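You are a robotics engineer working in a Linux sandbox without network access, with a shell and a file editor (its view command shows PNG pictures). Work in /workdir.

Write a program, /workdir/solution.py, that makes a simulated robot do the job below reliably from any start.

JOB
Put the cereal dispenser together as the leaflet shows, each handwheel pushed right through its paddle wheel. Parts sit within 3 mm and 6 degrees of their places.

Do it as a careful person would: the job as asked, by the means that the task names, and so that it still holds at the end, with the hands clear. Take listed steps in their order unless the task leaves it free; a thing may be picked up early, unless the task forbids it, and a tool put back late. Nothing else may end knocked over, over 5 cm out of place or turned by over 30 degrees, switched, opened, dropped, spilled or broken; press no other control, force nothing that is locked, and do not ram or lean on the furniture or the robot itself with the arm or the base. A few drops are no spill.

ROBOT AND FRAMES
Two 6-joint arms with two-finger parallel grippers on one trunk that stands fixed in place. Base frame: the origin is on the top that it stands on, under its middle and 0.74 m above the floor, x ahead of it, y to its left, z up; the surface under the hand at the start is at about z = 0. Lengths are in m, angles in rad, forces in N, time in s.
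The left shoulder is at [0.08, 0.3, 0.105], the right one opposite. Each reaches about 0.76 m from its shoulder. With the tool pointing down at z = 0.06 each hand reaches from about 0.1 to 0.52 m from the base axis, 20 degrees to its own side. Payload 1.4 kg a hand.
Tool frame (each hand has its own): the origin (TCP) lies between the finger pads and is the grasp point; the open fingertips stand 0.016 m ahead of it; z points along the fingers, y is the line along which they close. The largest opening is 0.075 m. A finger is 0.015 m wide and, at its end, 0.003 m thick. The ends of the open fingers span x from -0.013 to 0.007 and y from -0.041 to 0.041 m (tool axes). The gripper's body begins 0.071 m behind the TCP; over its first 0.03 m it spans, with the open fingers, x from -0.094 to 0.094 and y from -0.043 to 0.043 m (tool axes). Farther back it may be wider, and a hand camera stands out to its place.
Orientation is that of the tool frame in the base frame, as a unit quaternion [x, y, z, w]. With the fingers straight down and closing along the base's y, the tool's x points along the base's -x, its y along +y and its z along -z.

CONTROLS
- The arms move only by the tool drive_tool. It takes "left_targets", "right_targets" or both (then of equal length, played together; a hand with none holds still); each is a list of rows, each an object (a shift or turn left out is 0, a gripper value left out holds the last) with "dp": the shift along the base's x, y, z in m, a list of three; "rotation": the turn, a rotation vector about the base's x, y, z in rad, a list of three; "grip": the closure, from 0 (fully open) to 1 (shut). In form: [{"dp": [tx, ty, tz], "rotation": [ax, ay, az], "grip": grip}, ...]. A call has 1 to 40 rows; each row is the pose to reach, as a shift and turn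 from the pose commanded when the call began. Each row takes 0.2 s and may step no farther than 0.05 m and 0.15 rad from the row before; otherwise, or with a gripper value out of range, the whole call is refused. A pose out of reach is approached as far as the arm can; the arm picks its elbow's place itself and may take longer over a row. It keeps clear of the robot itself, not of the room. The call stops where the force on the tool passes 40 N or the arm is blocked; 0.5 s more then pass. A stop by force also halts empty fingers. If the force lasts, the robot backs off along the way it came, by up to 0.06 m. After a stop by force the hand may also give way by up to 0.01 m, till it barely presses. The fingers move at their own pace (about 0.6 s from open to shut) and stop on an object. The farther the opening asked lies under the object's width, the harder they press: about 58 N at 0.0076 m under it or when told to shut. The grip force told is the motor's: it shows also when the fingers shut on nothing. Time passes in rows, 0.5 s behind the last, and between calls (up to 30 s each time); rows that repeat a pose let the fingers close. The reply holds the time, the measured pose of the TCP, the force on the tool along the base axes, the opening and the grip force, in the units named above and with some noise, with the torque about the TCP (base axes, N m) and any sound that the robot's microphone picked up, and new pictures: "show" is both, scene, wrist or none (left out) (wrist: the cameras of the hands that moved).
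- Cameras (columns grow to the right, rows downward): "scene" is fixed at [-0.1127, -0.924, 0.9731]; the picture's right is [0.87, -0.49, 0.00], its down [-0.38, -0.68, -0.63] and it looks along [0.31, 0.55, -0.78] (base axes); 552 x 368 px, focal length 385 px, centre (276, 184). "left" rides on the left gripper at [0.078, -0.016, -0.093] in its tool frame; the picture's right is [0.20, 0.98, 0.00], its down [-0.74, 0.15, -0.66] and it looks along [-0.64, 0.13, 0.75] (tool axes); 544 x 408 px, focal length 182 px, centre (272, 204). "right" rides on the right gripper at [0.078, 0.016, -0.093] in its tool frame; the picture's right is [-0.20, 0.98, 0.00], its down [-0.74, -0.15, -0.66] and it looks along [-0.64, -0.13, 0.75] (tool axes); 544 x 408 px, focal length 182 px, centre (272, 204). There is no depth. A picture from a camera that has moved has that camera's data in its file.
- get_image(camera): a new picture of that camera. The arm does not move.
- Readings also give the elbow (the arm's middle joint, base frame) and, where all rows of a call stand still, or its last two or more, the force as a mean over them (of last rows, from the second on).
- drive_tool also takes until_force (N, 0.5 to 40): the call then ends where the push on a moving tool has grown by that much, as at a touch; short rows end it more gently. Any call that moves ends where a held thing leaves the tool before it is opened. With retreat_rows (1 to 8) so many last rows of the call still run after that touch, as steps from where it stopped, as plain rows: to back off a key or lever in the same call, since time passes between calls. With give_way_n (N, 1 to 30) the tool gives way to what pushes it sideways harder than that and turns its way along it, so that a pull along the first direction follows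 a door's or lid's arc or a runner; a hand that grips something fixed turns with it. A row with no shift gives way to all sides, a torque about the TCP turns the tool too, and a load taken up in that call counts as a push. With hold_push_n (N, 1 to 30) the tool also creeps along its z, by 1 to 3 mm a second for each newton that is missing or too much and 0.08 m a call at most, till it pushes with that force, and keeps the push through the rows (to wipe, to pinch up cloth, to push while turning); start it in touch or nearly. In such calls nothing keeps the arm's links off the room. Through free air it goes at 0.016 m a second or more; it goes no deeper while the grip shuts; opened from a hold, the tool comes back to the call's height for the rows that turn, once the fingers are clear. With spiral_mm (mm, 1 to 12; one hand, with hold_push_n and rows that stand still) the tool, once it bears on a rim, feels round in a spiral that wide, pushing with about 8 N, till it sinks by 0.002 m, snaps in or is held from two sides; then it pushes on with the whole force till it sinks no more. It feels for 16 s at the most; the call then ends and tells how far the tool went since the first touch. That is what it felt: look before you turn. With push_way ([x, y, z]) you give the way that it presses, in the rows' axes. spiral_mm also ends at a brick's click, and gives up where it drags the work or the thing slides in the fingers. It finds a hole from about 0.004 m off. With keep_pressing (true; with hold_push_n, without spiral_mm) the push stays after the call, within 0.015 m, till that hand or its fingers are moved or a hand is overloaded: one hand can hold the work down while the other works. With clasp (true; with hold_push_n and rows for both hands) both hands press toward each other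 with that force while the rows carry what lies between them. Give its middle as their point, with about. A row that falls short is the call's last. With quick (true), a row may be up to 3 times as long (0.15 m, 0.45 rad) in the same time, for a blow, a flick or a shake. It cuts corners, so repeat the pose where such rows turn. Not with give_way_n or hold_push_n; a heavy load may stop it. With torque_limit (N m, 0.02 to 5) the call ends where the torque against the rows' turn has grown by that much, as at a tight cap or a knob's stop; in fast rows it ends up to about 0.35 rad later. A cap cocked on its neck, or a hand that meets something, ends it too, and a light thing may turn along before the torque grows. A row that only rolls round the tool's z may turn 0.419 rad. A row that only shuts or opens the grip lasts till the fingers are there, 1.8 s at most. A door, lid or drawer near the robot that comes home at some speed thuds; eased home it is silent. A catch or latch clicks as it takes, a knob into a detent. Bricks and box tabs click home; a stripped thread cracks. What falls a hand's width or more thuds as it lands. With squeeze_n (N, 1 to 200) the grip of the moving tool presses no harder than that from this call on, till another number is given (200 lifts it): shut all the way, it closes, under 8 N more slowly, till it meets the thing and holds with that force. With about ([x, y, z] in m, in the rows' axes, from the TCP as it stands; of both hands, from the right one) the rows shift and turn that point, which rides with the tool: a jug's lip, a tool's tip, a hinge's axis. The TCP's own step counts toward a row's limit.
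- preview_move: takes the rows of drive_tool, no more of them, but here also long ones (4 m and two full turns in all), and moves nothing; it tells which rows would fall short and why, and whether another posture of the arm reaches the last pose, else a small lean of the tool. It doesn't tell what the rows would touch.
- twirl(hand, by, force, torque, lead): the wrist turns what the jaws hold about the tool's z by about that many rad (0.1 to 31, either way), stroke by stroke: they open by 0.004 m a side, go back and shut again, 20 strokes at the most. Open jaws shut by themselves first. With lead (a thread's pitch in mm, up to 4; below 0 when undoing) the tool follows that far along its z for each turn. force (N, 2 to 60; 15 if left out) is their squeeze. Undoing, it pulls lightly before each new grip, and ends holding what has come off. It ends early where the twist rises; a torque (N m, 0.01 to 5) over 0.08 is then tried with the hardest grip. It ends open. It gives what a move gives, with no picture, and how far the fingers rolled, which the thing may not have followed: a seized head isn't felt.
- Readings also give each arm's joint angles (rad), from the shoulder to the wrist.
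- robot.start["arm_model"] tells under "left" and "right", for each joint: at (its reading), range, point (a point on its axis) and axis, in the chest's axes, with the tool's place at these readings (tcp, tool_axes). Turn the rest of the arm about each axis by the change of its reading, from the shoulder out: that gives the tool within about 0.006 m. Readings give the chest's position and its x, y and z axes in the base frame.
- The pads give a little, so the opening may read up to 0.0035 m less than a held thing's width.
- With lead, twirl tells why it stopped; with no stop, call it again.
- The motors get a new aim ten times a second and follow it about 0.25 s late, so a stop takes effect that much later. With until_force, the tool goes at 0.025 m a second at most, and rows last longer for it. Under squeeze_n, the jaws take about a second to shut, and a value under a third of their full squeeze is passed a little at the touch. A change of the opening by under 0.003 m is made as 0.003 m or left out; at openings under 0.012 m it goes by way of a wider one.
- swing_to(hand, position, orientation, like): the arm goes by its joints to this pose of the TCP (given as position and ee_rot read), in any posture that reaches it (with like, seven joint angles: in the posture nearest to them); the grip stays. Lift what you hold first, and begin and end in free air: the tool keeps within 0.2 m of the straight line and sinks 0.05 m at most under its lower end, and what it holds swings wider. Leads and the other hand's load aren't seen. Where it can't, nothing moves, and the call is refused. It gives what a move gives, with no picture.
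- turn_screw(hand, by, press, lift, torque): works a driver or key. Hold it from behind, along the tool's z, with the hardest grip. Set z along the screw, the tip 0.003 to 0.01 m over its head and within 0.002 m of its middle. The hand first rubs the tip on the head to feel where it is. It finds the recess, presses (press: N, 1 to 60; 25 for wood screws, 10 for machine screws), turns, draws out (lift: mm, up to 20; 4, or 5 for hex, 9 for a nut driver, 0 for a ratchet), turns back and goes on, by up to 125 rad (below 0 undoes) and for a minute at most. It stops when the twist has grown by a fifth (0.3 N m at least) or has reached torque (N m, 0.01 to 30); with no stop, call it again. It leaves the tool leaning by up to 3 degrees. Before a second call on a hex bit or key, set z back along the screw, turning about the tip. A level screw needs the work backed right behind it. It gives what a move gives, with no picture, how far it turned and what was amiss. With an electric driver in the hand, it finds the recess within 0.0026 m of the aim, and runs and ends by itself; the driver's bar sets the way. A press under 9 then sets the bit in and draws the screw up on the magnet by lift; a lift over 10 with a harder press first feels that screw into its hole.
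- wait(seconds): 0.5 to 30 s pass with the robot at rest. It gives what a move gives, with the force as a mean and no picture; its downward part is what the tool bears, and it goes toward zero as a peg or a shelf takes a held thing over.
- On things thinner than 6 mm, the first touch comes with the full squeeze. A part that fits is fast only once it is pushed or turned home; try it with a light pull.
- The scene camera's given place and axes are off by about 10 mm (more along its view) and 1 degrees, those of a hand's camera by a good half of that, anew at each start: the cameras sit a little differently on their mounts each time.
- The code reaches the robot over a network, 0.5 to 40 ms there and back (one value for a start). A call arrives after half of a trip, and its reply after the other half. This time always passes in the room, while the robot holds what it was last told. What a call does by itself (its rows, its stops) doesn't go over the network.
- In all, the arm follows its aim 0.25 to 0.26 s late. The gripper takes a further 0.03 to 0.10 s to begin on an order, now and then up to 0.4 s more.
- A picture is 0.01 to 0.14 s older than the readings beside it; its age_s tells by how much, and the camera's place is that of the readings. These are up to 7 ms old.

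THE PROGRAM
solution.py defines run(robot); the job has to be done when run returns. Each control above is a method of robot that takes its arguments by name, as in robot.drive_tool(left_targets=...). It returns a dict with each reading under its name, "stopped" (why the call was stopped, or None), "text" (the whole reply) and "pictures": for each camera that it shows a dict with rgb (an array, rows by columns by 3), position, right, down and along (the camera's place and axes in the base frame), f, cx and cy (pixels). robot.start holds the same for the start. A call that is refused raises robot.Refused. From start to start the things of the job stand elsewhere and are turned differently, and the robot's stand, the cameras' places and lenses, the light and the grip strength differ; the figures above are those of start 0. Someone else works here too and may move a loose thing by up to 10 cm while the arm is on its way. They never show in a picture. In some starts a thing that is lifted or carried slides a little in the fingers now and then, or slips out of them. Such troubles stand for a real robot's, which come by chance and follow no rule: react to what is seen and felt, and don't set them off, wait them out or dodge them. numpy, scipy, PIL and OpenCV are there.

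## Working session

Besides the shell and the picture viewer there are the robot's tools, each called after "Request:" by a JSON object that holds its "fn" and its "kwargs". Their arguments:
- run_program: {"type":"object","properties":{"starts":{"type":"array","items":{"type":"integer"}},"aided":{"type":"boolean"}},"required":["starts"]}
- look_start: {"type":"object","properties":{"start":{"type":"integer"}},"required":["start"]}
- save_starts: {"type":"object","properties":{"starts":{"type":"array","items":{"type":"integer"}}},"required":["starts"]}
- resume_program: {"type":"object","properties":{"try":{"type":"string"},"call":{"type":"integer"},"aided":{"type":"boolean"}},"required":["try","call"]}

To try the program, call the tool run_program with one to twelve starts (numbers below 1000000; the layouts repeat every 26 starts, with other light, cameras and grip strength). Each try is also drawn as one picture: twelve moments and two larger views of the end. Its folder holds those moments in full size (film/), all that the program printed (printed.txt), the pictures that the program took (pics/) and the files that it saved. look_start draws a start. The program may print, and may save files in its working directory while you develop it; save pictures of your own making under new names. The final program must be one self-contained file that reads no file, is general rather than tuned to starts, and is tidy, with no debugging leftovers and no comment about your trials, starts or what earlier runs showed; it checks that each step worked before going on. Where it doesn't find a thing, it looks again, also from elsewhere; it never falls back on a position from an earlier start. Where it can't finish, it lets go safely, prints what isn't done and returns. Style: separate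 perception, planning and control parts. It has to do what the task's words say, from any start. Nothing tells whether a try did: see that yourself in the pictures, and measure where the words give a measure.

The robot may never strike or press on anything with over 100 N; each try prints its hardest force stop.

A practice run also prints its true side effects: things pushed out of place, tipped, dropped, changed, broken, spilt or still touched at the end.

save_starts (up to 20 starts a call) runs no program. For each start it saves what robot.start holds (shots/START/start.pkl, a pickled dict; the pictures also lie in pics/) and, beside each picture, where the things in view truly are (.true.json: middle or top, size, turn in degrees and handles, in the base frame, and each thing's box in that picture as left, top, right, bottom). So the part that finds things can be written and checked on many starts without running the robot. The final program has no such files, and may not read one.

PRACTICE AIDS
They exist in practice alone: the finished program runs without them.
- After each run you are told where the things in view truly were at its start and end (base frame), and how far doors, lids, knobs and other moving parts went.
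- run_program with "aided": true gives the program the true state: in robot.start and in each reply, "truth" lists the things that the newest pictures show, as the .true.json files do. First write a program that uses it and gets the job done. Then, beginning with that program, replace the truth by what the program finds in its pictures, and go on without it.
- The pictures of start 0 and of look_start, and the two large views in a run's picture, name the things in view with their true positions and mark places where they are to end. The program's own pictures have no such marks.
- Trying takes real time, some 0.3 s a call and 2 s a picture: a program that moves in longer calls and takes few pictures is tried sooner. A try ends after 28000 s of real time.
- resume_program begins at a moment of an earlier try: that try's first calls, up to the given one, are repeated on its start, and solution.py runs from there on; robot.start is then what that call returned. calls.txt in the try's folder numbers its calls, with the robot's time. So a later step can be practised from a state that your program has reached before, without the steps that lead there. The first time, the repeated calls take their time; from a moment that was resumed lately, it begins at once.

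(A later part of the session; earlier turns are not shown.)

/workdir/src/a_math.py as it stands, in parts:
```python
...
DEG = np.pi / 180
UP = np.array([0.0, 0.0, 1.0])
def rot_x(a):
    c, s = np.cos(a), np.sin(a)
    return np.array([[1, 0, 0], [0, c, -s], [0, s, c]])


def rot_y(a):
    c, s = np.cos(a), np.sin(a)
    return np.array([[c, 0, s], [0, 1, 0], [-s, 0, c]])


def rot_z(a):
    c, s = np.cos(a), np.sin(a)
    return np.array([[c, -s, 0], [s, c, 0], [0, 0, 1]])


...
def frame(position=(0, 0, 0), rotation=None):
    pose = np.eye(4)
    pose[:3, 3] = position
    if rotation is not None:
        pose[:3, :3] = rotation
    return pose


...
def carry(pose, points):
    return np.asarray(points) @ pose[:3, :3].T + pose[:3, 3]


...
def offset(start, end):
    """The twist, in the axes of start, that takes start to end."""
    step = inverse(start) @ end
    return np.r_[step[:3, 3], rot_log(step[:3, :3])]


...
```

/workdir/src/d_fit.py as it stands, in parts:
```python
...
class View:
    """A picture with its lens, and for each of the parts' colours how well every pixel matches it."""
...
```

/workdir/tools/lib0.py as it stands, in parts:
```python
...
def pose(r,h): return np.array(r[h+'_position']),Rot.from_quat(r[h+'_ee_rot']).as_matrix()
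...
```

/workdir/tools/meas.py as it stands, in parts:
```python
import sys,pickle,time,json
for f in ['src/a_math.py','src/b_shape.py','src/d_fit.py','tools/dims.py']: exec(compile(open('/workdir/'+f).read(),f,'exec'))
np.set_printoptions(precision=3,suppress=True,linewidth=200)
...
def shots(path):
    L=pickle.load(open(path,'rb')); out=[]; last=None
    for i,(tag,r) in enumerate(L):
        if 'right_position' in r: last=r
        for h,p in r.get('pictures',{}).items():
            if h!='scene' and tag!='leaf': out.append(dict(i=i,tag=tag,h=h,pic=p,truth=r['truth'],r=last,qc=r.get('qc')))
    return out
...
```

View /workdir/view/a.png

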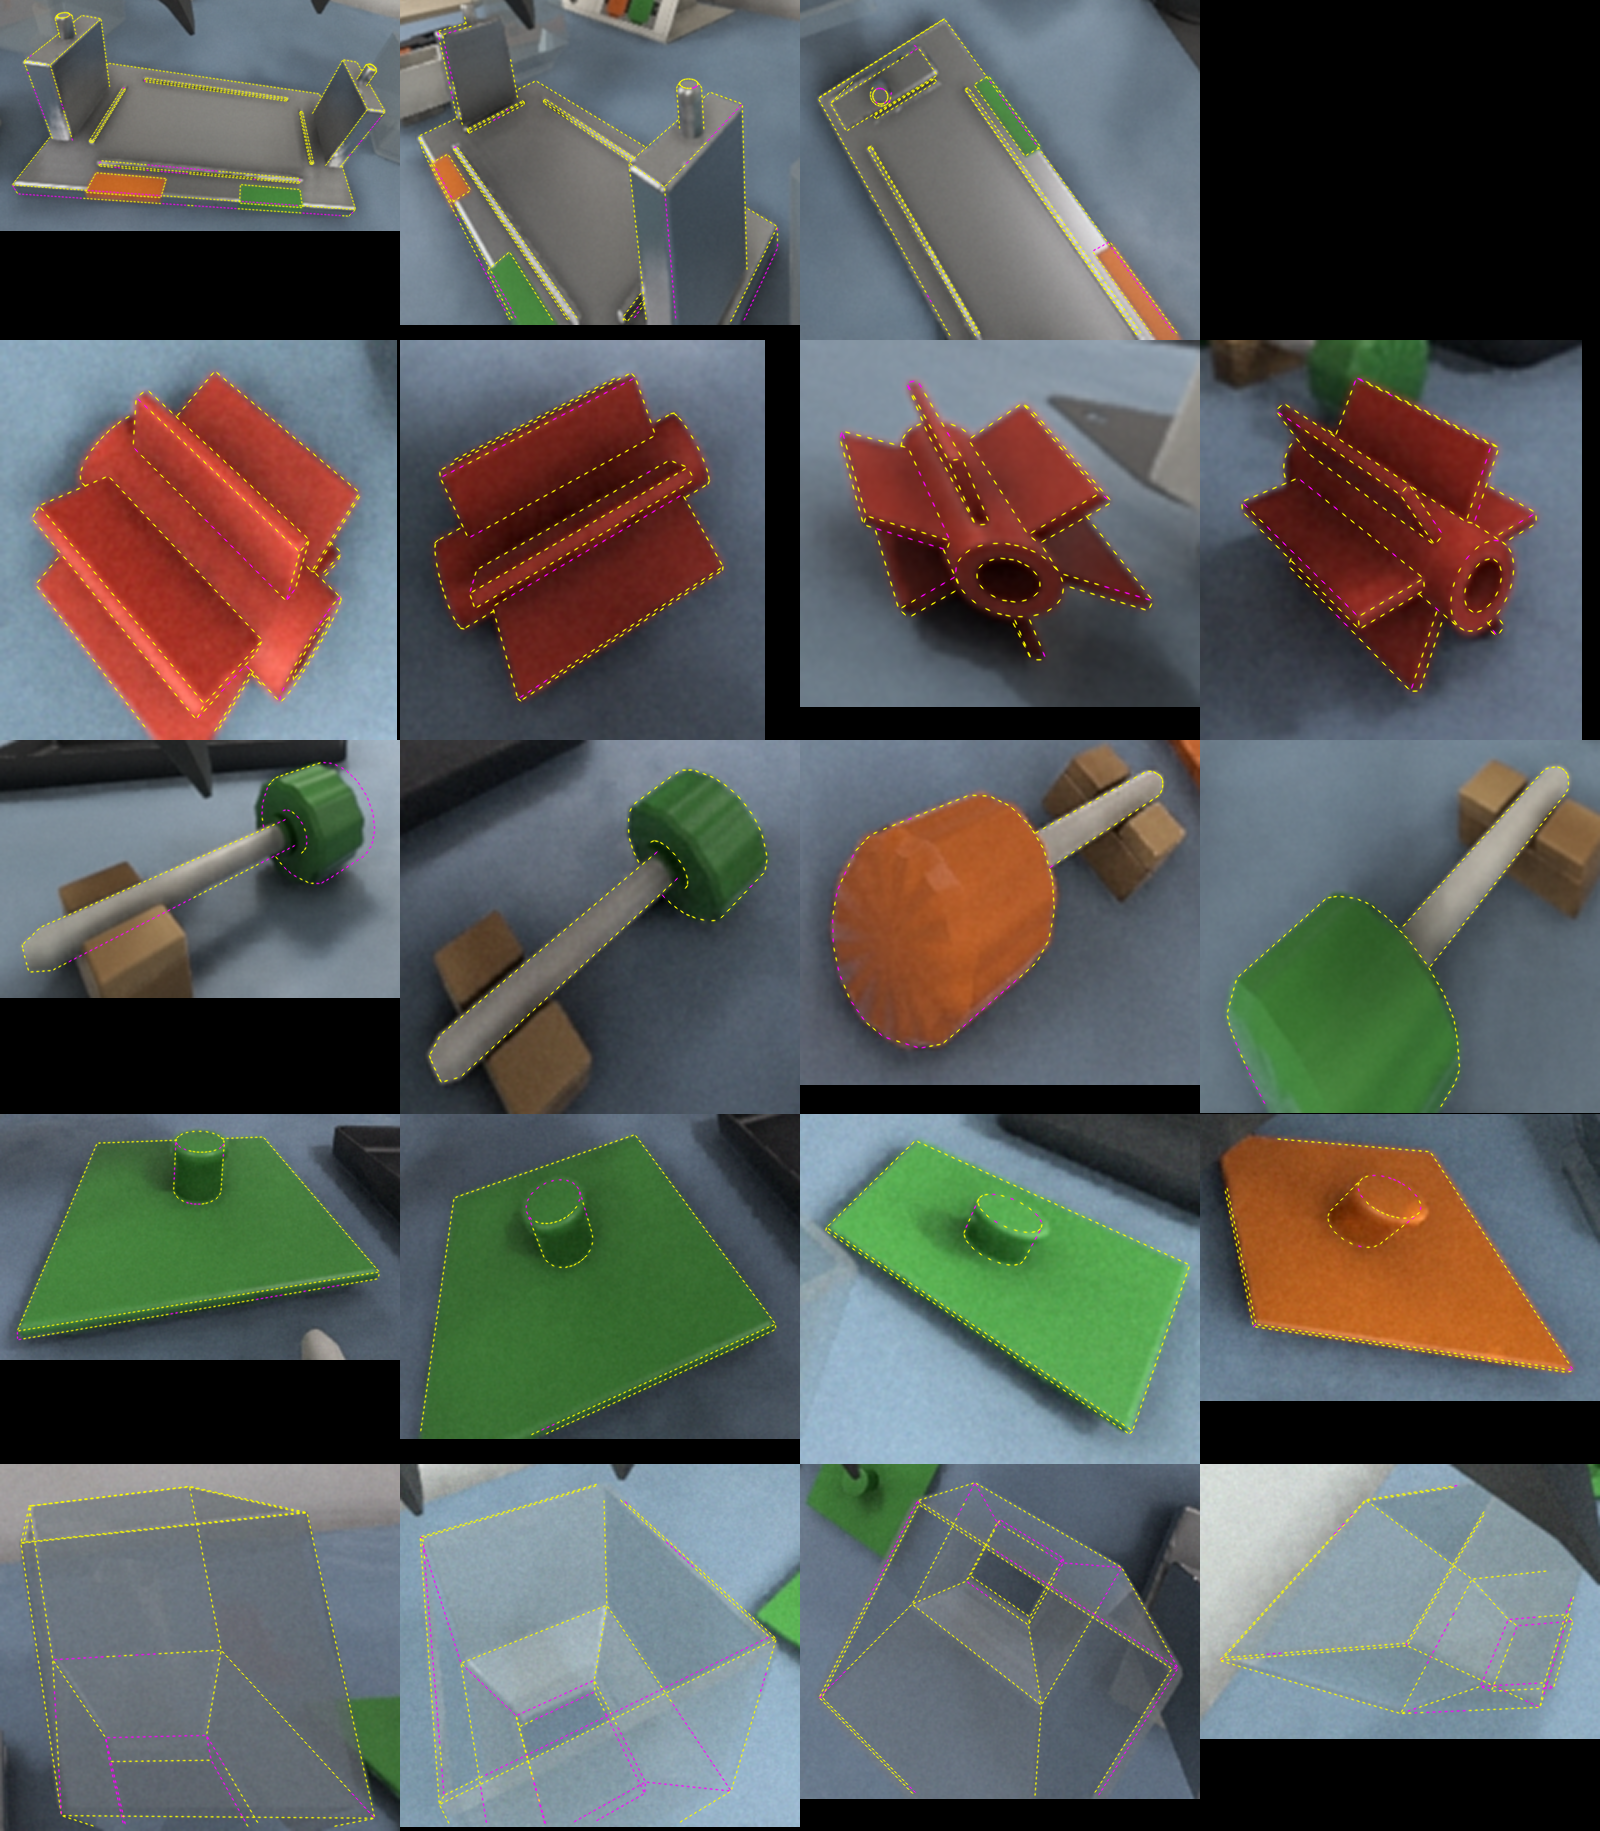

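```bash
cd /workdir
cat > src/c_arm.py <<'E'


# ======================================================================================
# The arms' geometry
# ======================================================================================

SIDES = {"right": 1, "left": -1}
LOWER = np.array([-2.583, -1.535, 0.035, -1.535, 0.035, -2.059])
UPPER = np.array([3.019, 2.059, 3.054, 1.535, 3.106, 2.059])
UPPER_ARM, FOREARM, WRIST_DROP = 0.264, np.array([0.245, 0.0, 0.06]), 0.074
WRIST_TO_TOOL = np.array([-0.044, 0.0, -0.1662])
FINGERS_DOWN = np.diag([-1.0, 1.0, -1.0])


def arm_root(hand):
    return np.array([0.06, -0.3 * SIDES[hand], 0.105])


def arm_chain(hand, q):
    """A point on each joint's axis, the axes, and the tool's pose."""
    s, root = SIDES[hand], arm_root(hand)
    turn = rot_z(s * q[0])
    shoulder = root + 0.02 * turn[:, 0]
    elbow = shoulder + UPPER_ARM * (turn @ rot_y(q[1]))[:, 2]
    wrist = elbow + turn @ rot_y(q[1] + q[2] - np.pi / 2) @ FOREARM
    pitched = turn @ rot_y(q[1] + q[2] + q[3] - np.pi)
    knuckle = wrist - WRIST_DROP * pitched[:, 2]
    rolled = pitched @ rot_x(-s * (q[4] - np.pi / 2)) @ rot_z(-s * q[5])
    points = np.array([root, shoulder, elbow, wrist, knuckle, knuckle])
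    axes = np.array([s * UP, turn[:, 1], turn[:, 1], turn[:, 1], -s * pitched[:, 0], -s * rolled[:, 2]])
    return points, axes, frame(knuckle + rolled @ WRIST_TO_TOOL, rolled @ FINGERS_DOWN)


def tool_pose(hand, q):
    return arm_chain(hand, q)[2]


def jacobian(hand, q, pose):
    """The twist of a pose that rides on the tool, in its own axes, for a turn of each joint."""
    points, axes, _ = arm_chain(hand, q)
    return np.r_[(np.cross(axes, pose[:3, 3] - points) @ pose[:3, :3]).T, (axes @ pose[:3, :3]).T]


def joints_for(hand, pose):
    """Joint angles for a tool pose, with the elbow up; None beyond the arm's length."""
    s, rolled = SIDES[hand], pose[:3, :3] @ FINGERS_DOWN
    knuckle = pose[:3, 3] - rolled @ WRIST_TO_TOOL - arm_root(hand)
    heading = np.arctan2(knuckle[1], knuckle[0])
    local = rot_z(-heading) @ rolled
    lean = np.arcsin(np.clip(-local[1, 2], -1, 1))
    pitch, roll = np.arctan2(local[0, 2], local[2, 2]), np.arctan2(local[1, 0], local[1, 1])
    out = np.hypot(knuckle[0], knuckle[1]) - 0.02 + WRIST_DROP * np.sin(pitch)
    up = knuckle[2] + WRIST_DROP * np.cos(pitch)
    forearm = np.hypot(FOREARM[0], FOREARM[2])
    cosine = (out ** 2 + up ** 2 - UPPER_ARM ** 2 - forearm ** 2) / (2 * UPPER_ARM * forearm)
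    if abs(cosine) >= 1:
        return None
    bend = np.arccos(cosine)
    shoulder = np.arctan2(out, up) - np.arctan2(forearm * np.sin(bend), UPPER_ARM + forearm * cosine)
    elbow = bend + np.arctan2(FOREARM[2], FOREARM[0])
    return np.array([s * heading, shoulder, elbow, pitch + np.pi - shoulder - elbow, np.pi / 2 - s * lean, -s * roll])


def joint_room(q):
    """How far the joints are from their stops and the elbow from being straight."""
    return -1.0 if q is None else min((q - LOWER).min(), (UPPER - q).min(), (q[2] - 0.45) / 2)
E
sed -i "s#'src/b_shape.py',#'src/b_shape.py','src/c_arm.py',#" tools/meas.py
cat > /tmp/t.py <<'E'
exec(open('/workdir/tools/meas.py').read())
st=pickle.load(open('view/ba.pkl','rb'))
def grav(h,q):
    P,A,T=arm_chain(h,q); ms=[(1,1.5,(P[1]+P[2])/2),(2,1.0,(P[2]+P[3])/2),(3,.45,P[3]*.5+P[4]*.5),(4,.35,P[4]),(5,.7,carry(T,[-.035,0,-.085]))]
    return np.array([sum(m*9.8*np.cross(c-P[j],-UP)@A[j] for k,m,c in ms if k>=j) for j in range(6)])
for run in ['runs/005_start0','runs/007_start9','runs/007_start12']:
  for h in SIDES:
    D=[]
    for s in shots(run+'/log.pkl'):
        if (run,s['i']) in st['cam'] and s['h']==h:
            q=np.delete(s['r'][h+'_joint angles'],2); v=View(s['pic']); e=offset(v.told_pose,st['cam'][run,s['i']])
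            D.append((q,e,jacobian(h,q,v.told_pose),grav(h,q),None if s['qc'] is None else s['qc']-q))
    if len(D)<12: continue
    W=np.array([1/.0015]*3+[1/(.4*DEG)]*3)
    for name in ['off','off+sag','off+sag+lag','off+sag+gain','off+sag+sign','all']:
        A=[];b=[]
        for q,e,J,g,lag in D:
            cols=[J*2*DEG,np.diag([.004]*3+[.6*DEG]*3)]
            if name!='off': cols.append(J*g*np.array([0,.2,.2,1,1,1])*DEG)
            if ('lag' in name or name=='all') and lag is not None: cols.append(J*np.tanh(lag/.004)*DEG)
            elif 'lag' in name or name=='all': cols.append(J*0)
            if 'gain' in name or name=='all': cols.append(J*(q-[0,0,1.6,1.2,1.57,0])*DEG)
            if 'sign' in name or name=='all': cols.append(J*np.tanh(g/.1)*DEG)
            A.append(np.hstack(cols)*W[:,None]); b.append(e*W)
        A=np.array(A);b=np.array(b);w=np.ones(len(A))
        for it in range(15):
            x=np.linalg.solve(np.einsum('n,nij,nik->jk',w,A,A)+np.eye(A.shape[2]),np.einsum('n,nij,ni->j',w,A,b)); r=b-A@x; w=1/(1+(r**2).mean(1))
        r=r/W; md=np.median(np.abs(r),0)*1.48
        print(run[-8:],h,len(D),name,'res mm',(md[:3]*1e3).round(1),'deg',(md[3:]/DEG).round(2),'| off',(x[:6]*2).round(1),'mount',(x[6:9]*4).round(1),(x[9:12]*.6).round(1),x[12:].round(1))
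E
python3 /tmp/t.py
```

```text
5_start0 right 27 off res mm [4.2 2.6 2.6] deg [0.67 2.44 2.72] | off [-0.7 -0.4  1.4 -1.1 -0.9  1.7] mount [-1.9  4.1  0.8] [-0.6 -0.3  0.1] []
5_start0 right 27 off+sag res mm [3.9 2.  3.3] deg [0.64 2.16 2.67] | off [-0.7 -1.4  1.3 -1.1 -0.9  1.8] mount [-1.8  4.4  1.7] [-0.5 -0.3  0.1] [0.  0.6 0.2 0.2 0.1 0.1]
5_start0 right 27 off+sag+lag res mm [3.9 2.  3.3] deg [0.64 2.16 2.67] | off [-0.7 -1.4  1.3 -1.1 -0.9  1.8] mount [-1.8  4.4  1.7] [-0.5 -0.3  0.1] [0.  0.6 0.2 0.2 0.1 0.1 0.  0.  0.  0.  0.  0. ]
5_start0 right 27 off+sag+gain res mm [3.9 1.7 2.8] deg [0.54 0.56 0.69] | off [-0.8  0.1  0.8 -1.2 -1.   1.3] mount [-1.5  3.4 -0.3] [-0.6 -0.3 -0. ] [ 0.   0.  -0.2  0.2  0.2  0.1  0.1  0.9  0.5 -1.3 -0.2 -2.3]
5_start0 right 27 off+sag+sign res mm [3.9 2.1 3.2] deg [0.7  2.11 2.76] | off [-0.7 -1.1  1.2 -1.2 -0.9  1.8] mount [-1.8  4.6  1.6] [-0.5 -0.3  0.1] [ 0.   0.6  0.1 -0.1  0.   0.1  0.  -0.3  0.3  0.2  0.2  0.8]
5_start0 right 27 all res mm [3.9 1.7 2.6] deg [0.62 0.56 0.67] | off [-0.8  0.   0.8 -1.3 -1.   1.3] mount [-1.5  3.5 -0.5] [-0.5 -0.3 -0. ] [ 0.   0.  -0.2 -0.1  0.1  0.1  0.   0.   0.   0.   0.   0.   0.1  0.9  0.5 -1.4 -0.2 -2.3  0.   0.   0.2  0.1  0.3  0.8]
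7_start9 right 40 off res mm [2.7 2.3 2.9] deg [0.35 0.36 0.39] | off [-0.7 -0.3  1.7 -2.  -0.2 -1.5] mount [ 5.2  0.9 -1.6] [ 0.4  0.4 -0.2] []
7_start9 right 40 off+sag res mm [2.1 2.3 2.9] deg [0.4  0.34 0.44] | off [-0.8 -1.2  1.5 -1.9 -0.3 -1.5] mount [ 5.2  0.2 -0.8] [ 0.4  0.4 -0.2] [0.  0.5 0.2 0.5 0.4 0.1]
7_start9 right 40 off+sag+lag res mm [1.8 2.3 2.3] deg [0.44 0.24 0.45] | off [-0.7 -1.1  1.6 -1.9 -0.3 -1.5] mount [ 5.  -0.2 -0.7] [ 0.3  0.4 -0.2] [ 0.   0.4  0.1  0.4  0.2  0.1 -0.1 -0.  -0.1 -0.1 -0.1 -0.1]
7_start9 right 40 off+sag+gain res mm [2.  1.9 2.6] deg [0.46 0.29 0.44] | off [-0.2 -1.1  1.5 -1.9 -0.3 -1.5] mount [ 5.2 -0.4 -0.8] [ 0.4  0.4 -0.2] [ 0.   0.5  0.   0.6  0.3  0.   0.5 -0.   0.   0.2  0.1 -0.2]
7_start9 right 40 off+sag+sign res mm [2.2 2.3 2.7] deg [0.45 0.28 0.43] | off [-0.8 -0.9  1.3 -2.  -0.3 -1.5] mount [ 5.2  0.1 -0.7] [ 0.3  0.4 -0.2] [ 0.   0.5  0.1  0.2  0.   0.   0.  -0.2  0.3  0.3  0.1  0.2]
7_start9 right 40 all res mm [1.8 2.  2.5] deg [0.49 0.35 0.42] | off [-0.3 -0.9  1.3 -1.9 -0.3 -1.5] mount [ 5.2 -0.6 -0.8] [ 0.4  0.4 -0.2] [ 0.   0.5 -0.2  0.2  0.  -0.  -0.1 -0.  -0.1 -0.1 -0.1  0.   0.4 -0.   0.1  0.1  0.4 -0.2  0.  -0.2  0.3  0.2  0.2 -0. ]
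7_start9 left 12 off res mm [1.9 1.6 1.6] deg [0.14 0.28 0.34] | off [-0.9  0.2  0.4  0.8  0.   1.1] mount [ 3.5 -2.7  4.7] [ 0.  -0.  -0.4] []
7_start9 left 12 off+sag res mm [1.9 0.7 1.7] deg [0.17 0.26 0.29] | off [-1.   0.5 -0.2  0.8  0.   1.1] mount [ 3.3 -3.1  4.9] [ 0.  -0.1 -0.4] [ 0.  -0.3  0.4  0.4 -0.2 -0. ]
7_start9 left 12 off+sag+lag res mm [1.8 0.8 1.4] deg [0.15 0.24 0.19] | off [-1.   0.5 -0.2  0.7  0.   1.1] mount [ 3.3 -3.3  5. ] [-0.1 -0.1 -0.4] [ 0.  -0.3  0.4  0.2 -0.3 -0.  -0.1 -0.  -0.1 -0.3 -0.1 -0.1]
7_start9 left 12 off+sag+gain res mm [1.7 0.8 1. ] deg [0.19 0.27 0.31] | off [-0.7  0.3 -0.1  0.7  0.   1.1] mount [ 3.2 -2.8  4.7] [ 0.1 -0.1 -0.4] [ 0.  -0.1  0.4  0.4  0.  -0.  -0.4 -0.2  0.1 -0.   0.2 -0. ]
7_start9 left 12 off+sag+sign res mm [2.  0.8 1.6] deg [0.18 0.26 0.22] | off [-1.   0.3 -0.1  0.8  0.1  1.1] mount [ 3.1 -3.1  5. ] [ 0.  -0.2 -0.5] [ 0.  -0.2  0.4  0.  -0.  -0.   0.   0.1 -0.   0.3 -0.  -0.2]
7_start9 left 12 all res mm [1.7 0.8 1.2] deg [0.13 0.23 0.3 ] | off [-0.8  0.3 -0.1  0.6  0.   1.1] mount [ 3.  -3.   4.8] [-0.1 -0.2 -0.5] [ 0.  -0.1  0.4  0.1  0.1 -0.  -0.1 -0.  -0.1 -0.2 -0.4  0.  -0.4 -0.3 -0.   0.1  0.1 -0.1  0.   0.1 -0.   0.2 -0.3 -0.2]
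_start12 right 30 off res mm [3.1 4.  3.3] deg [0.62 0.82 0.74] | off [ 0.8  0.4  0.8  1.2 -1.5 -3.2] mount [ 0.1 -3.4  0.3] [-0.5 -0.5 -0.8] []
_start12 right 30 off+sag res mm [3.2 4.  3. ] deg [0.63 0.69 0.66] | off [ 0.8  0.3  1.1  1.  -1.4 -3.2] mount [-0.  -3.2  0. ] [-0.4 -0.5 -0.8] [ 0.   0.1 -0.2  0.5 -0.8 -0.2]
_start12 right 30 off+sag+lag res mm [2.9 3.7 3.2] deg [0.72 0.66 0.68] | off [ 0.7  0.4  1.   1.  -1.4 -3.3] mount [-0.1 -3.3 -0. ] [-0.4 -0.6 -0.9] [ 0.   0.  -0.1 -0.1 -0.3 -0.2  0.1 -0.1 -0.2 -0.4  0.3  0.1]
_start12 right 30 off+sag+gain res mm [3.2 3.5 2.1] deg [0.65 0.7  0.7 ] | off [ 0.5  0.2  0.6  1.  -1.4 -3.2] mount [-0.3 -3.2 -0. ] [-0.4 -0.5 -0.8] [ 0.   0.3 -0.2 -0.4 -0.5 -0.3 -0.4  0.1  0.8 -1.1  0.2 -0. ]
_start12 right 30 off+sag+sign res mm [3.1 4.1 2.5] deg [0.65 0.59 0.5 ] | off [ 0.8  0.3  1.   0.8 -1.3 -3.2] mount [-0.  -2.8 -0.3] [-0.3 -0.5 -0.8] [ 0.   0.1 -0.2  0.7 -0.1 -0.1  0.  -0.1  0.2 -0.2 -0.3 -1.2]
_start12 right 30 all res mm [2.6 2.6 1.9] deg [0.48 0.88 0.72] | off [ 0.4  0.4  0.8  1.  -1.4 -3.3] mount [-0.3 -3.2  0. ] [-0.5 -0.6 -0.9] [ 0.   0.3 -0.3 -0.1 -0.1 -0.1 -0.  -0.2 -0.4 -0.1  0.   0.2 -0.4  0.1  1.  -0.8 -0.4 -0.1  0.  -0.1  0.2 -0.2 -0.4 -1.4]
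_start12 left 12 off res mm [3.6 3.7 4.2] deg [0.39 0.29 0.3 ] | off [ 0.5 -2.2  1.8 -2.2  0.8  0.7] mount [-3.9  6.8 -5.2] [ 0.1 -0.2 -0.1] []
_start12 left 12 off+sag res mm [2.9 2.9 3.9] deg [0.42 0.37 0.38] | off [ 0.5 -3.   1.8 -1.9  0.9  0.7] mount [-3.6  5.5 -4.6] [ 0.1 -0.2 -0.1] [ 0.   0.8 -0.1  0.2  0.4  0. ]
_start12 left 12 off+sag+lag res mm [2.  2.4 3.3] deg [0.44 0.42 0.51] | off [ 0.6 -3.   1.7 -2.1  0.9  0.7] mount [-3.4  4.8 -3.8] [-0.1 -0.2 -0.1] [ 0.   0.7 -0.2  0.3  0.1 -0.   0.3  0.  -0.1 -0.4 -0.3 -0.1]
_start12 left 12 off+sag+gain res mm [2.2 2.3 2.5] deg [0.48 0.57 0.48] | off [ 0.4 -2.5  2.  -1.8  1.   0.8] mount [-3.6  5.1 -3.9] [ 0.  -0.2 -0.1] [ 0.   0.1 -0.   0.4  0.1  0.   1.2  0.6 -0.6 -0.1 -0.1  0.1]
_start12 left 12 off+sag+sign res mm [2.3 2.7 3.5] deg [0.58 0.39 0.33] | off [ 0.5 -3.   1.5 -1.8  0.9  0.7] mount [-3.6  5.  -4. ] [-0.1 -0.3 -0.2] [ 0.   0.9 -0.3 -0.1 -0.1  0.   0.  -0.2  0.4  0.2  0.4  0.2]
_start12 left 12 all res mm [1.9 1.6 2.5] deg [0.55 0.42 0.4 ] | off [ 0.4 -2.6  1.8 -2.3  0.9  0.9] mount [-3.3  3.7 -3. ] [-0.2 -0.3 -0.2] [ 0.   0.1 -0.   0.2  0.1 -0.  -0.1  0.   0.2 -0.8 -0.2 -0.5  1.2  0.5 -1.4 -0.3  0.   0.3  0.  -0.1  0.5  0.4  0.1 -0.1]
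```

```bash
cd /workdir && ls -la . src tools runs view 2>/dev/null | head -120 && wc -l src/*.py tools/*.py
```

```text
.:
total 44
drwxr-xr-x  9 agent agent 4096 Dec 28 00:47 .
drwxr-xr-x 22 root  root  4096 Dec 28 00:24 ..
drwxr-xr-x  2 agent agent 4096 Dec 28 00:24 pics
drwxr-xr-x  8 agent agent 4096 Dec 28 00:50 runs
drwxr-xr-x 27 agent agent 4096 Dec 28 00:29 shots
-rw-r--r--  1 agent agent 2871 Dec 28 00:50 solution.py
drwxr-xr-x  2 agent agent 4096 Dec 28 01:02 src
drwxr-xr-x  3 agent agent 4096 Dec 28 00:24 start0
drwxr-xr-x  3 agent agent 4096 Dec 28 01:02 tools
drwxr-xr-x  2 agent agent 4096 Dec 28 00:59 view

runs:
total 32
drwxr-xr-x 8 agent agent 4096 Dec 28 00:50 .
drwxr-xr-x 9 agent agent 4096 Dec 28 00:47 ..
drwxr-xr-x 3 agent agent 4096 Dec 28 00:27 002_start1
drwxr-xr-x 4 agent agent 4096 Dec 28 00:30 004_start0
drwxr-xr-x 4 agent agent 4096 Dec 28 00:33 005_start0
drwxr-xr-x 4 agent agent 4096 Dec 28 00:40 006_start5
drwxr-xr-x 4 agent agent 4096 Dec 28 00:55 007_start12
drwxr-xr-x 4 agent agent 4096 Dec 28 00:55 007_start9

src:
total 40
drwxr-xr-x 2 agent agent  4096 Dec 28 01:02 .
drwxr-xr-x 9 agent agent  4096 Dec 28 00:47 ..
-rw-r--r-- 1 agent agent  2486 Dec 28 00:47 a_math.py
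-rw-r--r-- 1 agent agent  4175 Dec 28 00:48 b_shape.py
-rw-r--r-- 1 agent agent  3003 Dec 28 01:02 c_arm.py
-rw-r--r-- 1 agent agent 12932 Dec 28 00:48 d_fit.py

tools:
total 52
drwxr-xr-x 3 agent agent 4096 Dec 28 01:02 .
drwxr-xr-x 9 agent agent 4096 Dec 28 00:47 ..
drwxr-xr-x 2 agent agent 4096 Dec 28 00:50 __pycache__
-rw-r--r-- 1 agent agent 3878 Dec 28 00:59 ba.py
-rw-r--r-- 1 agent agent 1022 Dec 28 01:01 dim.json
-rw-r--r-- 1 agent agent 4126 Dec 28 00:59 dims.py
-rw-r--r-- 1 agent agent  817 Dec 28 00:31 kin0.py
-rw-r--r-- 1 agent agent 1207 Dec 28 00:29 lay.py
-rw-r--r-- 1 agent agent 5061 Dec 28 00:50 lib0.py
-rw-r--r-- 1 agent agent 3375 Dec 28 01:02 meas.py
-rw-r--r-- 1 agent agent  788 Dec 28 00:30 mont.py

view:
total 17644
drwxr-xr-x 2 agent agent    4096 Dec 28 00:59 .
drwxr-xr-x 9 agent agent    4096 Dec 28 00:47 ..
-rw-r--r-- 1 agent agent 2901355 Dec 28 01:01 a.png
-rw-r--r-- 1 agent agent 2814736 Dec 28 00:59 b.png
-rw-r--r-- 1 agent agent   26527 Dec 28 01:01 ba.pkl
-rw-r--r-- 1 agent agent  425441 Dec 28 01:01 ba_bridge.png
-rw-r--r-- 1 agent agent  691937 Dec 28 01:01 ba_chute.png
-rw-r--r-- 1 agent agent  684607 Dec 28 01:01 ba_hopper.png
-rw-r--r-- 1 agent agent  567474 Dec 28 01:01 ba_lid.png
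-rw-r--r-- 1 agent agent  650979 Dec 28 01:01 ba_paddle.png
-rw-r--r-- 1 agent agent  454045 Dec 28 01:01 ba_stand.png
-rw-r--r-- 1 agent agent  580497 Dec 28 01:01 ba_tray.png
-rw-r--r-- 1 agent agent  544221 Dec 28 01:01 ba_wheel.png
-rw-r--r-- 1 agent agent   33799 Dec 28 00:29 lay.txt
-rw-r--r-- 1 agent agent 2848299 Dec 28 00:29 m0.png
-rw-r--r-- 1 agent agent 2733136 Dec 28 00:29 m1.png
-rw-r--r-- 1 agent agent 2076090 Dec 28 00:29 m2.png
  107 src/a_math.py
   88 src/b_shape.py
   66 src/c_arm.py
  237 src/d_fit.py
   55 tools/ba.py
   67 tools/dims.py
   18 tools/kin0.py
   21 tools/lay.py
   86 tools/lib0.py
   52 tools/meas.py
   20 tools/mont.py
  817 total
```

```bash
cd /workdir && cat src/a_math.py src/b_shape.py src/c_arm.py
```

```text
"""Assembles the cereal dispenser in the leaflet's order."""
import cv2
import numpy as np
from scipy import ndimage
from scipy.spatial.transform import Rotation

# ======================================================================================
# Geometry
# ======================================================================================

MM = 0.001
DEG = np.pi / 180
UP = np.array([0.0, 0.0, 1.0])


def rot_x(a):
    c, s = np.cos(a), np.sin(a)
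    return np.array([[1, 0, 0], [0, c, -s], [0, s, c]])


def rot_y(a):
    c, s = np.cos(a), np.sin(a)
    return np.array([[c, 0, s], [0, 1, 0], [-s, 0, c]])


def rot_z(a):
    c, s = np.cos(a), np.sin(a)
    return np.array([[c, -s, 0], [s, c, 0], [0, 0, 1]])


def rot_exp(vector):
    return cv2.Rodrigues(np.asarray(vector, float))[0]


def rot_log(matrix):
    return Rotation.from_matrix(matrix).as_rotvec()


def frame(position=(0, 0, 0), rotation=None):
    pose = np.eye(4)
    pose[:3, 3] = position
    if rotation is not None:
        pose[:3, :3] = rotation
    return pose


def flat(x, y, yaw, z=0.0):
    return frame((x, y, z), rot_z(yaw))


def inverse(pose):
    return frame(-pose[:3, :3].T @ pose[:3, 3], pose[:3, :3].T)


def carry(pose, points):
    return np.asarray(points) @ pose[:3, :3].T + pose[:3, 3]


def nudged(pose, twist):
    """The pose shifted and turned in its own axes."""
    return pose @ frame(twist[:3], rot_exp(twist[3:]))


def offset(start, end):
    """The twist, in the axes of start, that takes start to end."""
    step = inverse(start) @ end
    return np.r_[step[:3, 3], rot_log(step[:3, :3])]


def shifted(pose, shift):
    return frame(pose[:3, 3] + shift, pose[:3, :3])


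def blend(start, end, share):
    return nudged(start, share * offset(start, end))


def skew(v):
    return np.array([[0, -v[2], v[1]], [v[2], 0, -v[0]], [-v[1], v[0], 0]])


def adjoint(pose):
    """Maps a twist in the pose's own axes to the same motion in its parent's axes."""
    out = np.zeros((6, 6))
    out[:3, :3] = out[3:, 3:] = pose[:3, :3]
    out[:3, 3:] = skew(pose[:3, 3]) @ pose[:3, :3]
    return out


def norm(v):
    return np.linalg.norm(v, axis=-1)


def unit(v):
    return v / np.maximum(norm(v), 1e-12)[..., None]


def wrap(angle, period=2 * np.pi):
    return (angle + period / 2) % period - period / 2


def yaw_of(pose):
    return np.arctan2(pose[1, 0] - pose[0, 1], pose[0, 0] + pose[1, 1])


def tilt_of(pose):
    return np.arccos(np.clip(pose[2, 2], -1, 1))


# ======================================================================================
# Shapes of the parts (millimetres in the calls, metres in the results)
# ======================================================================================

def square(half_x, half_y, corner=0.0):
    """Outline of a rectangle, counter-clockwise, with rounded corners if asked."""
    points = []
    for k, (sx, sy) in enumerate(((1, 1), (-1, 1), (-1, -1), (1, -1))):
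        for a in (np.linspace(0, 90, 3) + 90 * k) * DEG if corner else [0.0]:
            points.append((sx * (half_x - corner) + corner * np.cos(a),
                           sy * (half_y - corner) + corner * np.sin(a)))
    return np.array(points)


def circle(radius, sides=20):
    a = np.arange(sides) * 2 * np.pi / sides
    return radius * 1.006 * np.c_[np.cos(a), np.sin(a)]


def at(x=0.0, y=0.0, z=0.0, rotation=None):
    return frame(np.array([x, y, z]) * MM, rotation)


ALONG_Y = rot_x(-np.pi / 2)


class Shape:
    """Triangles that hide what lies behind them, edges to look for, and boxes to keep clear of."""

    def __init__(self, colour, clear=False):
        self.colour, self.clear = colour, clear
        self.triangles = np.zeros((0, 3, 3))
        self.edges = np.zeros((0, 4, 3))
        self.outline_only = np.zeros(0, bool)
        self.edge_colours = []
        self.boxes = []

    def add_edge(self, a, b, left, right, outline_only, colour):
        self.edges = np.concatenate([self.edges, [[a, b, left, right]]])
        self.outline_only = np.append(self.outline_only, outline_only)
        self.edge_colours.append(colour or self.colour)

    def loft(self, rings, pose=np.eye(4), caps=(-1, 1), round_sides=False, soft=(), unseen=(),
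             solid=True, colour=None):
        """Skins a list of (outline, height).

        A cap is the z direction that the end face looks along, or 0 for none. Soft rings and round
        sides show only where they are the outline; unseen rings are never looked for.
        """
        loops = [carry(pose, np.c_[o, np.full(len(o), z)] * MM) for o, z in rings]
        count = len(loops[0])
        ahead = (np.arange(count) + 1) % count
        bands = [unit(np.cross(hi[ahead] - lo, hi - lo[ahead])) for lo, hi in zip(loops, loops[1:])]
        ends = [np.tile(pose[:3, 2] * cap, (count, 1)) if cap else band
                for cap, band in zip(caps, (bands[0], bands[-1]))]
        faces = []
        for lo, hi, band in zip(loops, loops[1:], bands):
            for i, j in enumerate(ahead):
                faces += [(lo[i], lo[j], hi[j]), (lo[i], hi[j], hi[i])]
                self.add_edge(lo[j], hi[j], band[i], band[j], round_sides, colour)
        normals = [ends[0]] + bands + [ends[1]]
        for k, loop in enumerate(loops):
            if k not in unseen:
                for i, j in enumerate(ahead):
                    self.add_edge(loop[i], loop[j], normals[k][i], normals[k + 1][i], k in soft, colour)
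        for cap, loop in zip(caps, (loops[0], loops[-1])):
            if cap and solid:
                faces += [(loop[0], loop[i], loop[i + 1])[::cap] for i in range(1, count - 1)]
        self.triangles = np.concatenate([self.triangles, faces])

    def block(self, half_x, half_y, low, high, pose=np.eye(4), **options):
        self.loft([(square(half_x, half_y), low), (square(half_x, half_y), high)], pose, **options)

    def plate(self, half_x, half_y, z, pose=np.eye(4), facing=1):
        """A face without edges."""
        p = carry(pose, np.c_[square(half_x, half_y), np.full(4, z)] * MM)
        self.triangles = np.concatenate([self.triangles, [p[[0, 1, 2]][::facing], p[[0, 2, 3]][::facing]]])

    def mark(self, outline, pose, colour=None):
        """A line drawn on a face that looks along the pose's z."""
        loop = carry(pose, np.c_[outline, np.zeros(len(outline))] * MM)
        for a, b in zip(loop, np.roll(loop, -1, 0)):
            self.add_edge(a, b, pose[:3, 2], pose[:3, 2], False, colour or "any")

    def keep_clear(self, half_x, half_y, low, high, x=0.0, y=0.0):
        self.boxes.append(np.array([[x, y, (low + high) / 2], [half_x, half_y, (high - low) / 2]]) * MM)


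# ======================================================================================
# The arms' geometry
# ======================================================================================

SIDES = {"right": 1, "left": -1}
LOWER = np.array([-2.583, -1.535, 0.035, -1.535, 0.035, -2.059])
UPPER = np.array([3.019, 2.059, 3.054, 1.535, 3.106, 2.059])
UPPER_ARM, FOREARM, WRIST_DROP = 0.264, np.array([0.245, 0.0, 0.06]), 0.074
WRIST_TO_TOOL = np.array([-0.044, 0.0, -0.1662])
FINGERS_DOWN = np.diag([-1.0, 1.0, -1.0])


def arm_root(hand):
    return np.array([0.06, -0.3 * SIDES[hand], 0.105])


def arm_chain(hand, q):
    """A point on each joint's axis, the axes, and the tool's pose."""
    s, root = SIDES[hand], arm_root(hand)
    turn = rot_z(s * q[0])
    shoulder = root + 0.02 * turn[:, 0]
    elbow = shoulder + UPPER_ARM * (turn @ rot_y(q[1]))[:, 2]
    wrist = elbow + turn @ rot_y(q[1] + q[2] - np.pi / 2) @ FOREARM
    pitched = turn @ rot_y(q[1] + q[2] + q[3] - np.pi)
    knuckle = wrist - WRIST_DROP * pitched[:, 2]
    rolled = pitched @ rot_x(-s * (q[4] - np.pi / 2)) @ rot_z(-s * q[5])
    points = np.array([root, shoulder, elbow, wrist, knuckle, knuckle])
    axes = np.array([s * UP, turn[:, 1], turn[:, 1], turn[:, 1], -s * pitched[:, 0], -s * rolled[:, 2]])
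    return points, axes, frame(knuckle + rolled @ WRIST_TO_TOOL, rolled @ FINGERS_DOWN)


def tool_pose(hand, q):
    return arm_chain(hand, q)[2]


def jacobian(hand, q, pose):
    """The twist of a pose that rides on the tool, in its own axes, for a turn of each joint."""
    points, axes, _ = arm_chain(hand, q)
    return np.r_[(np.cross(axes, pose[:3, 3] - points) @ pose[:3, :3]).T, (axes @ pose[:3, :3]).T]


def joints_for(hand, pose):
    """Joint angles for a tool pose, with the elbow up; None beyond the arm's length."""
    s, rolled = SIDES[hand], pose[:3, :3] @ FINGERS_DOWN
    knuckle = pose[:3, 3] - rolled @ WRIST_TO_TOOL - arm_root(hand)
    heading = np.arctan2(knuckle[1], knuckle[0])
    local = rot_z(-heading) @ rolled
    lean = np.arcsin(np.clip(-local[1, 2], -1, 1))
    pitch, roll = np.arctan2(local[0, 2], local[2, 2]), np.arctan2(local[1, 0], local[1, 1])
    out = np.hypot(knuckle[0], knuckle[1]) - 0.02 + WRIST_DROP * np.sin(pitch)
    up = knuckle[2] + WRIST_DROP * np.cos(pitch)
    forearm = np.hypot(FOREARM[0], FOREARM[2])
    cosine = (out ** 2 + up ** 2 - UPPER_ARM ** 2 - forearm ** 2) / (2 * UPPER_ARM * forearm)
    if abs(cosine) >= 1:
        return None
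    bend = np.arccos(cosine)
    shoulder = np.arctan2(out, up) - np.arctan2(forearm * np.sin(bend), UPPER_ARM + forearm * cosine)
    elbow = bend + np.arctan2(FOREARM[2], FOREARM[0])
    return np.array([s * heading, shoulder, elbow, pitch + np.pi - shoulder - elbow, np.pi / 2 - s * lean, -s * roll])


def joint_room(q):
    """How far the joints are from their stops and the elbow from being straight."""
    return -1.0 if q is None else min((q - LOWER).min(), (UPPER - q).min(), (q[2] - 0.45) / 2)
```

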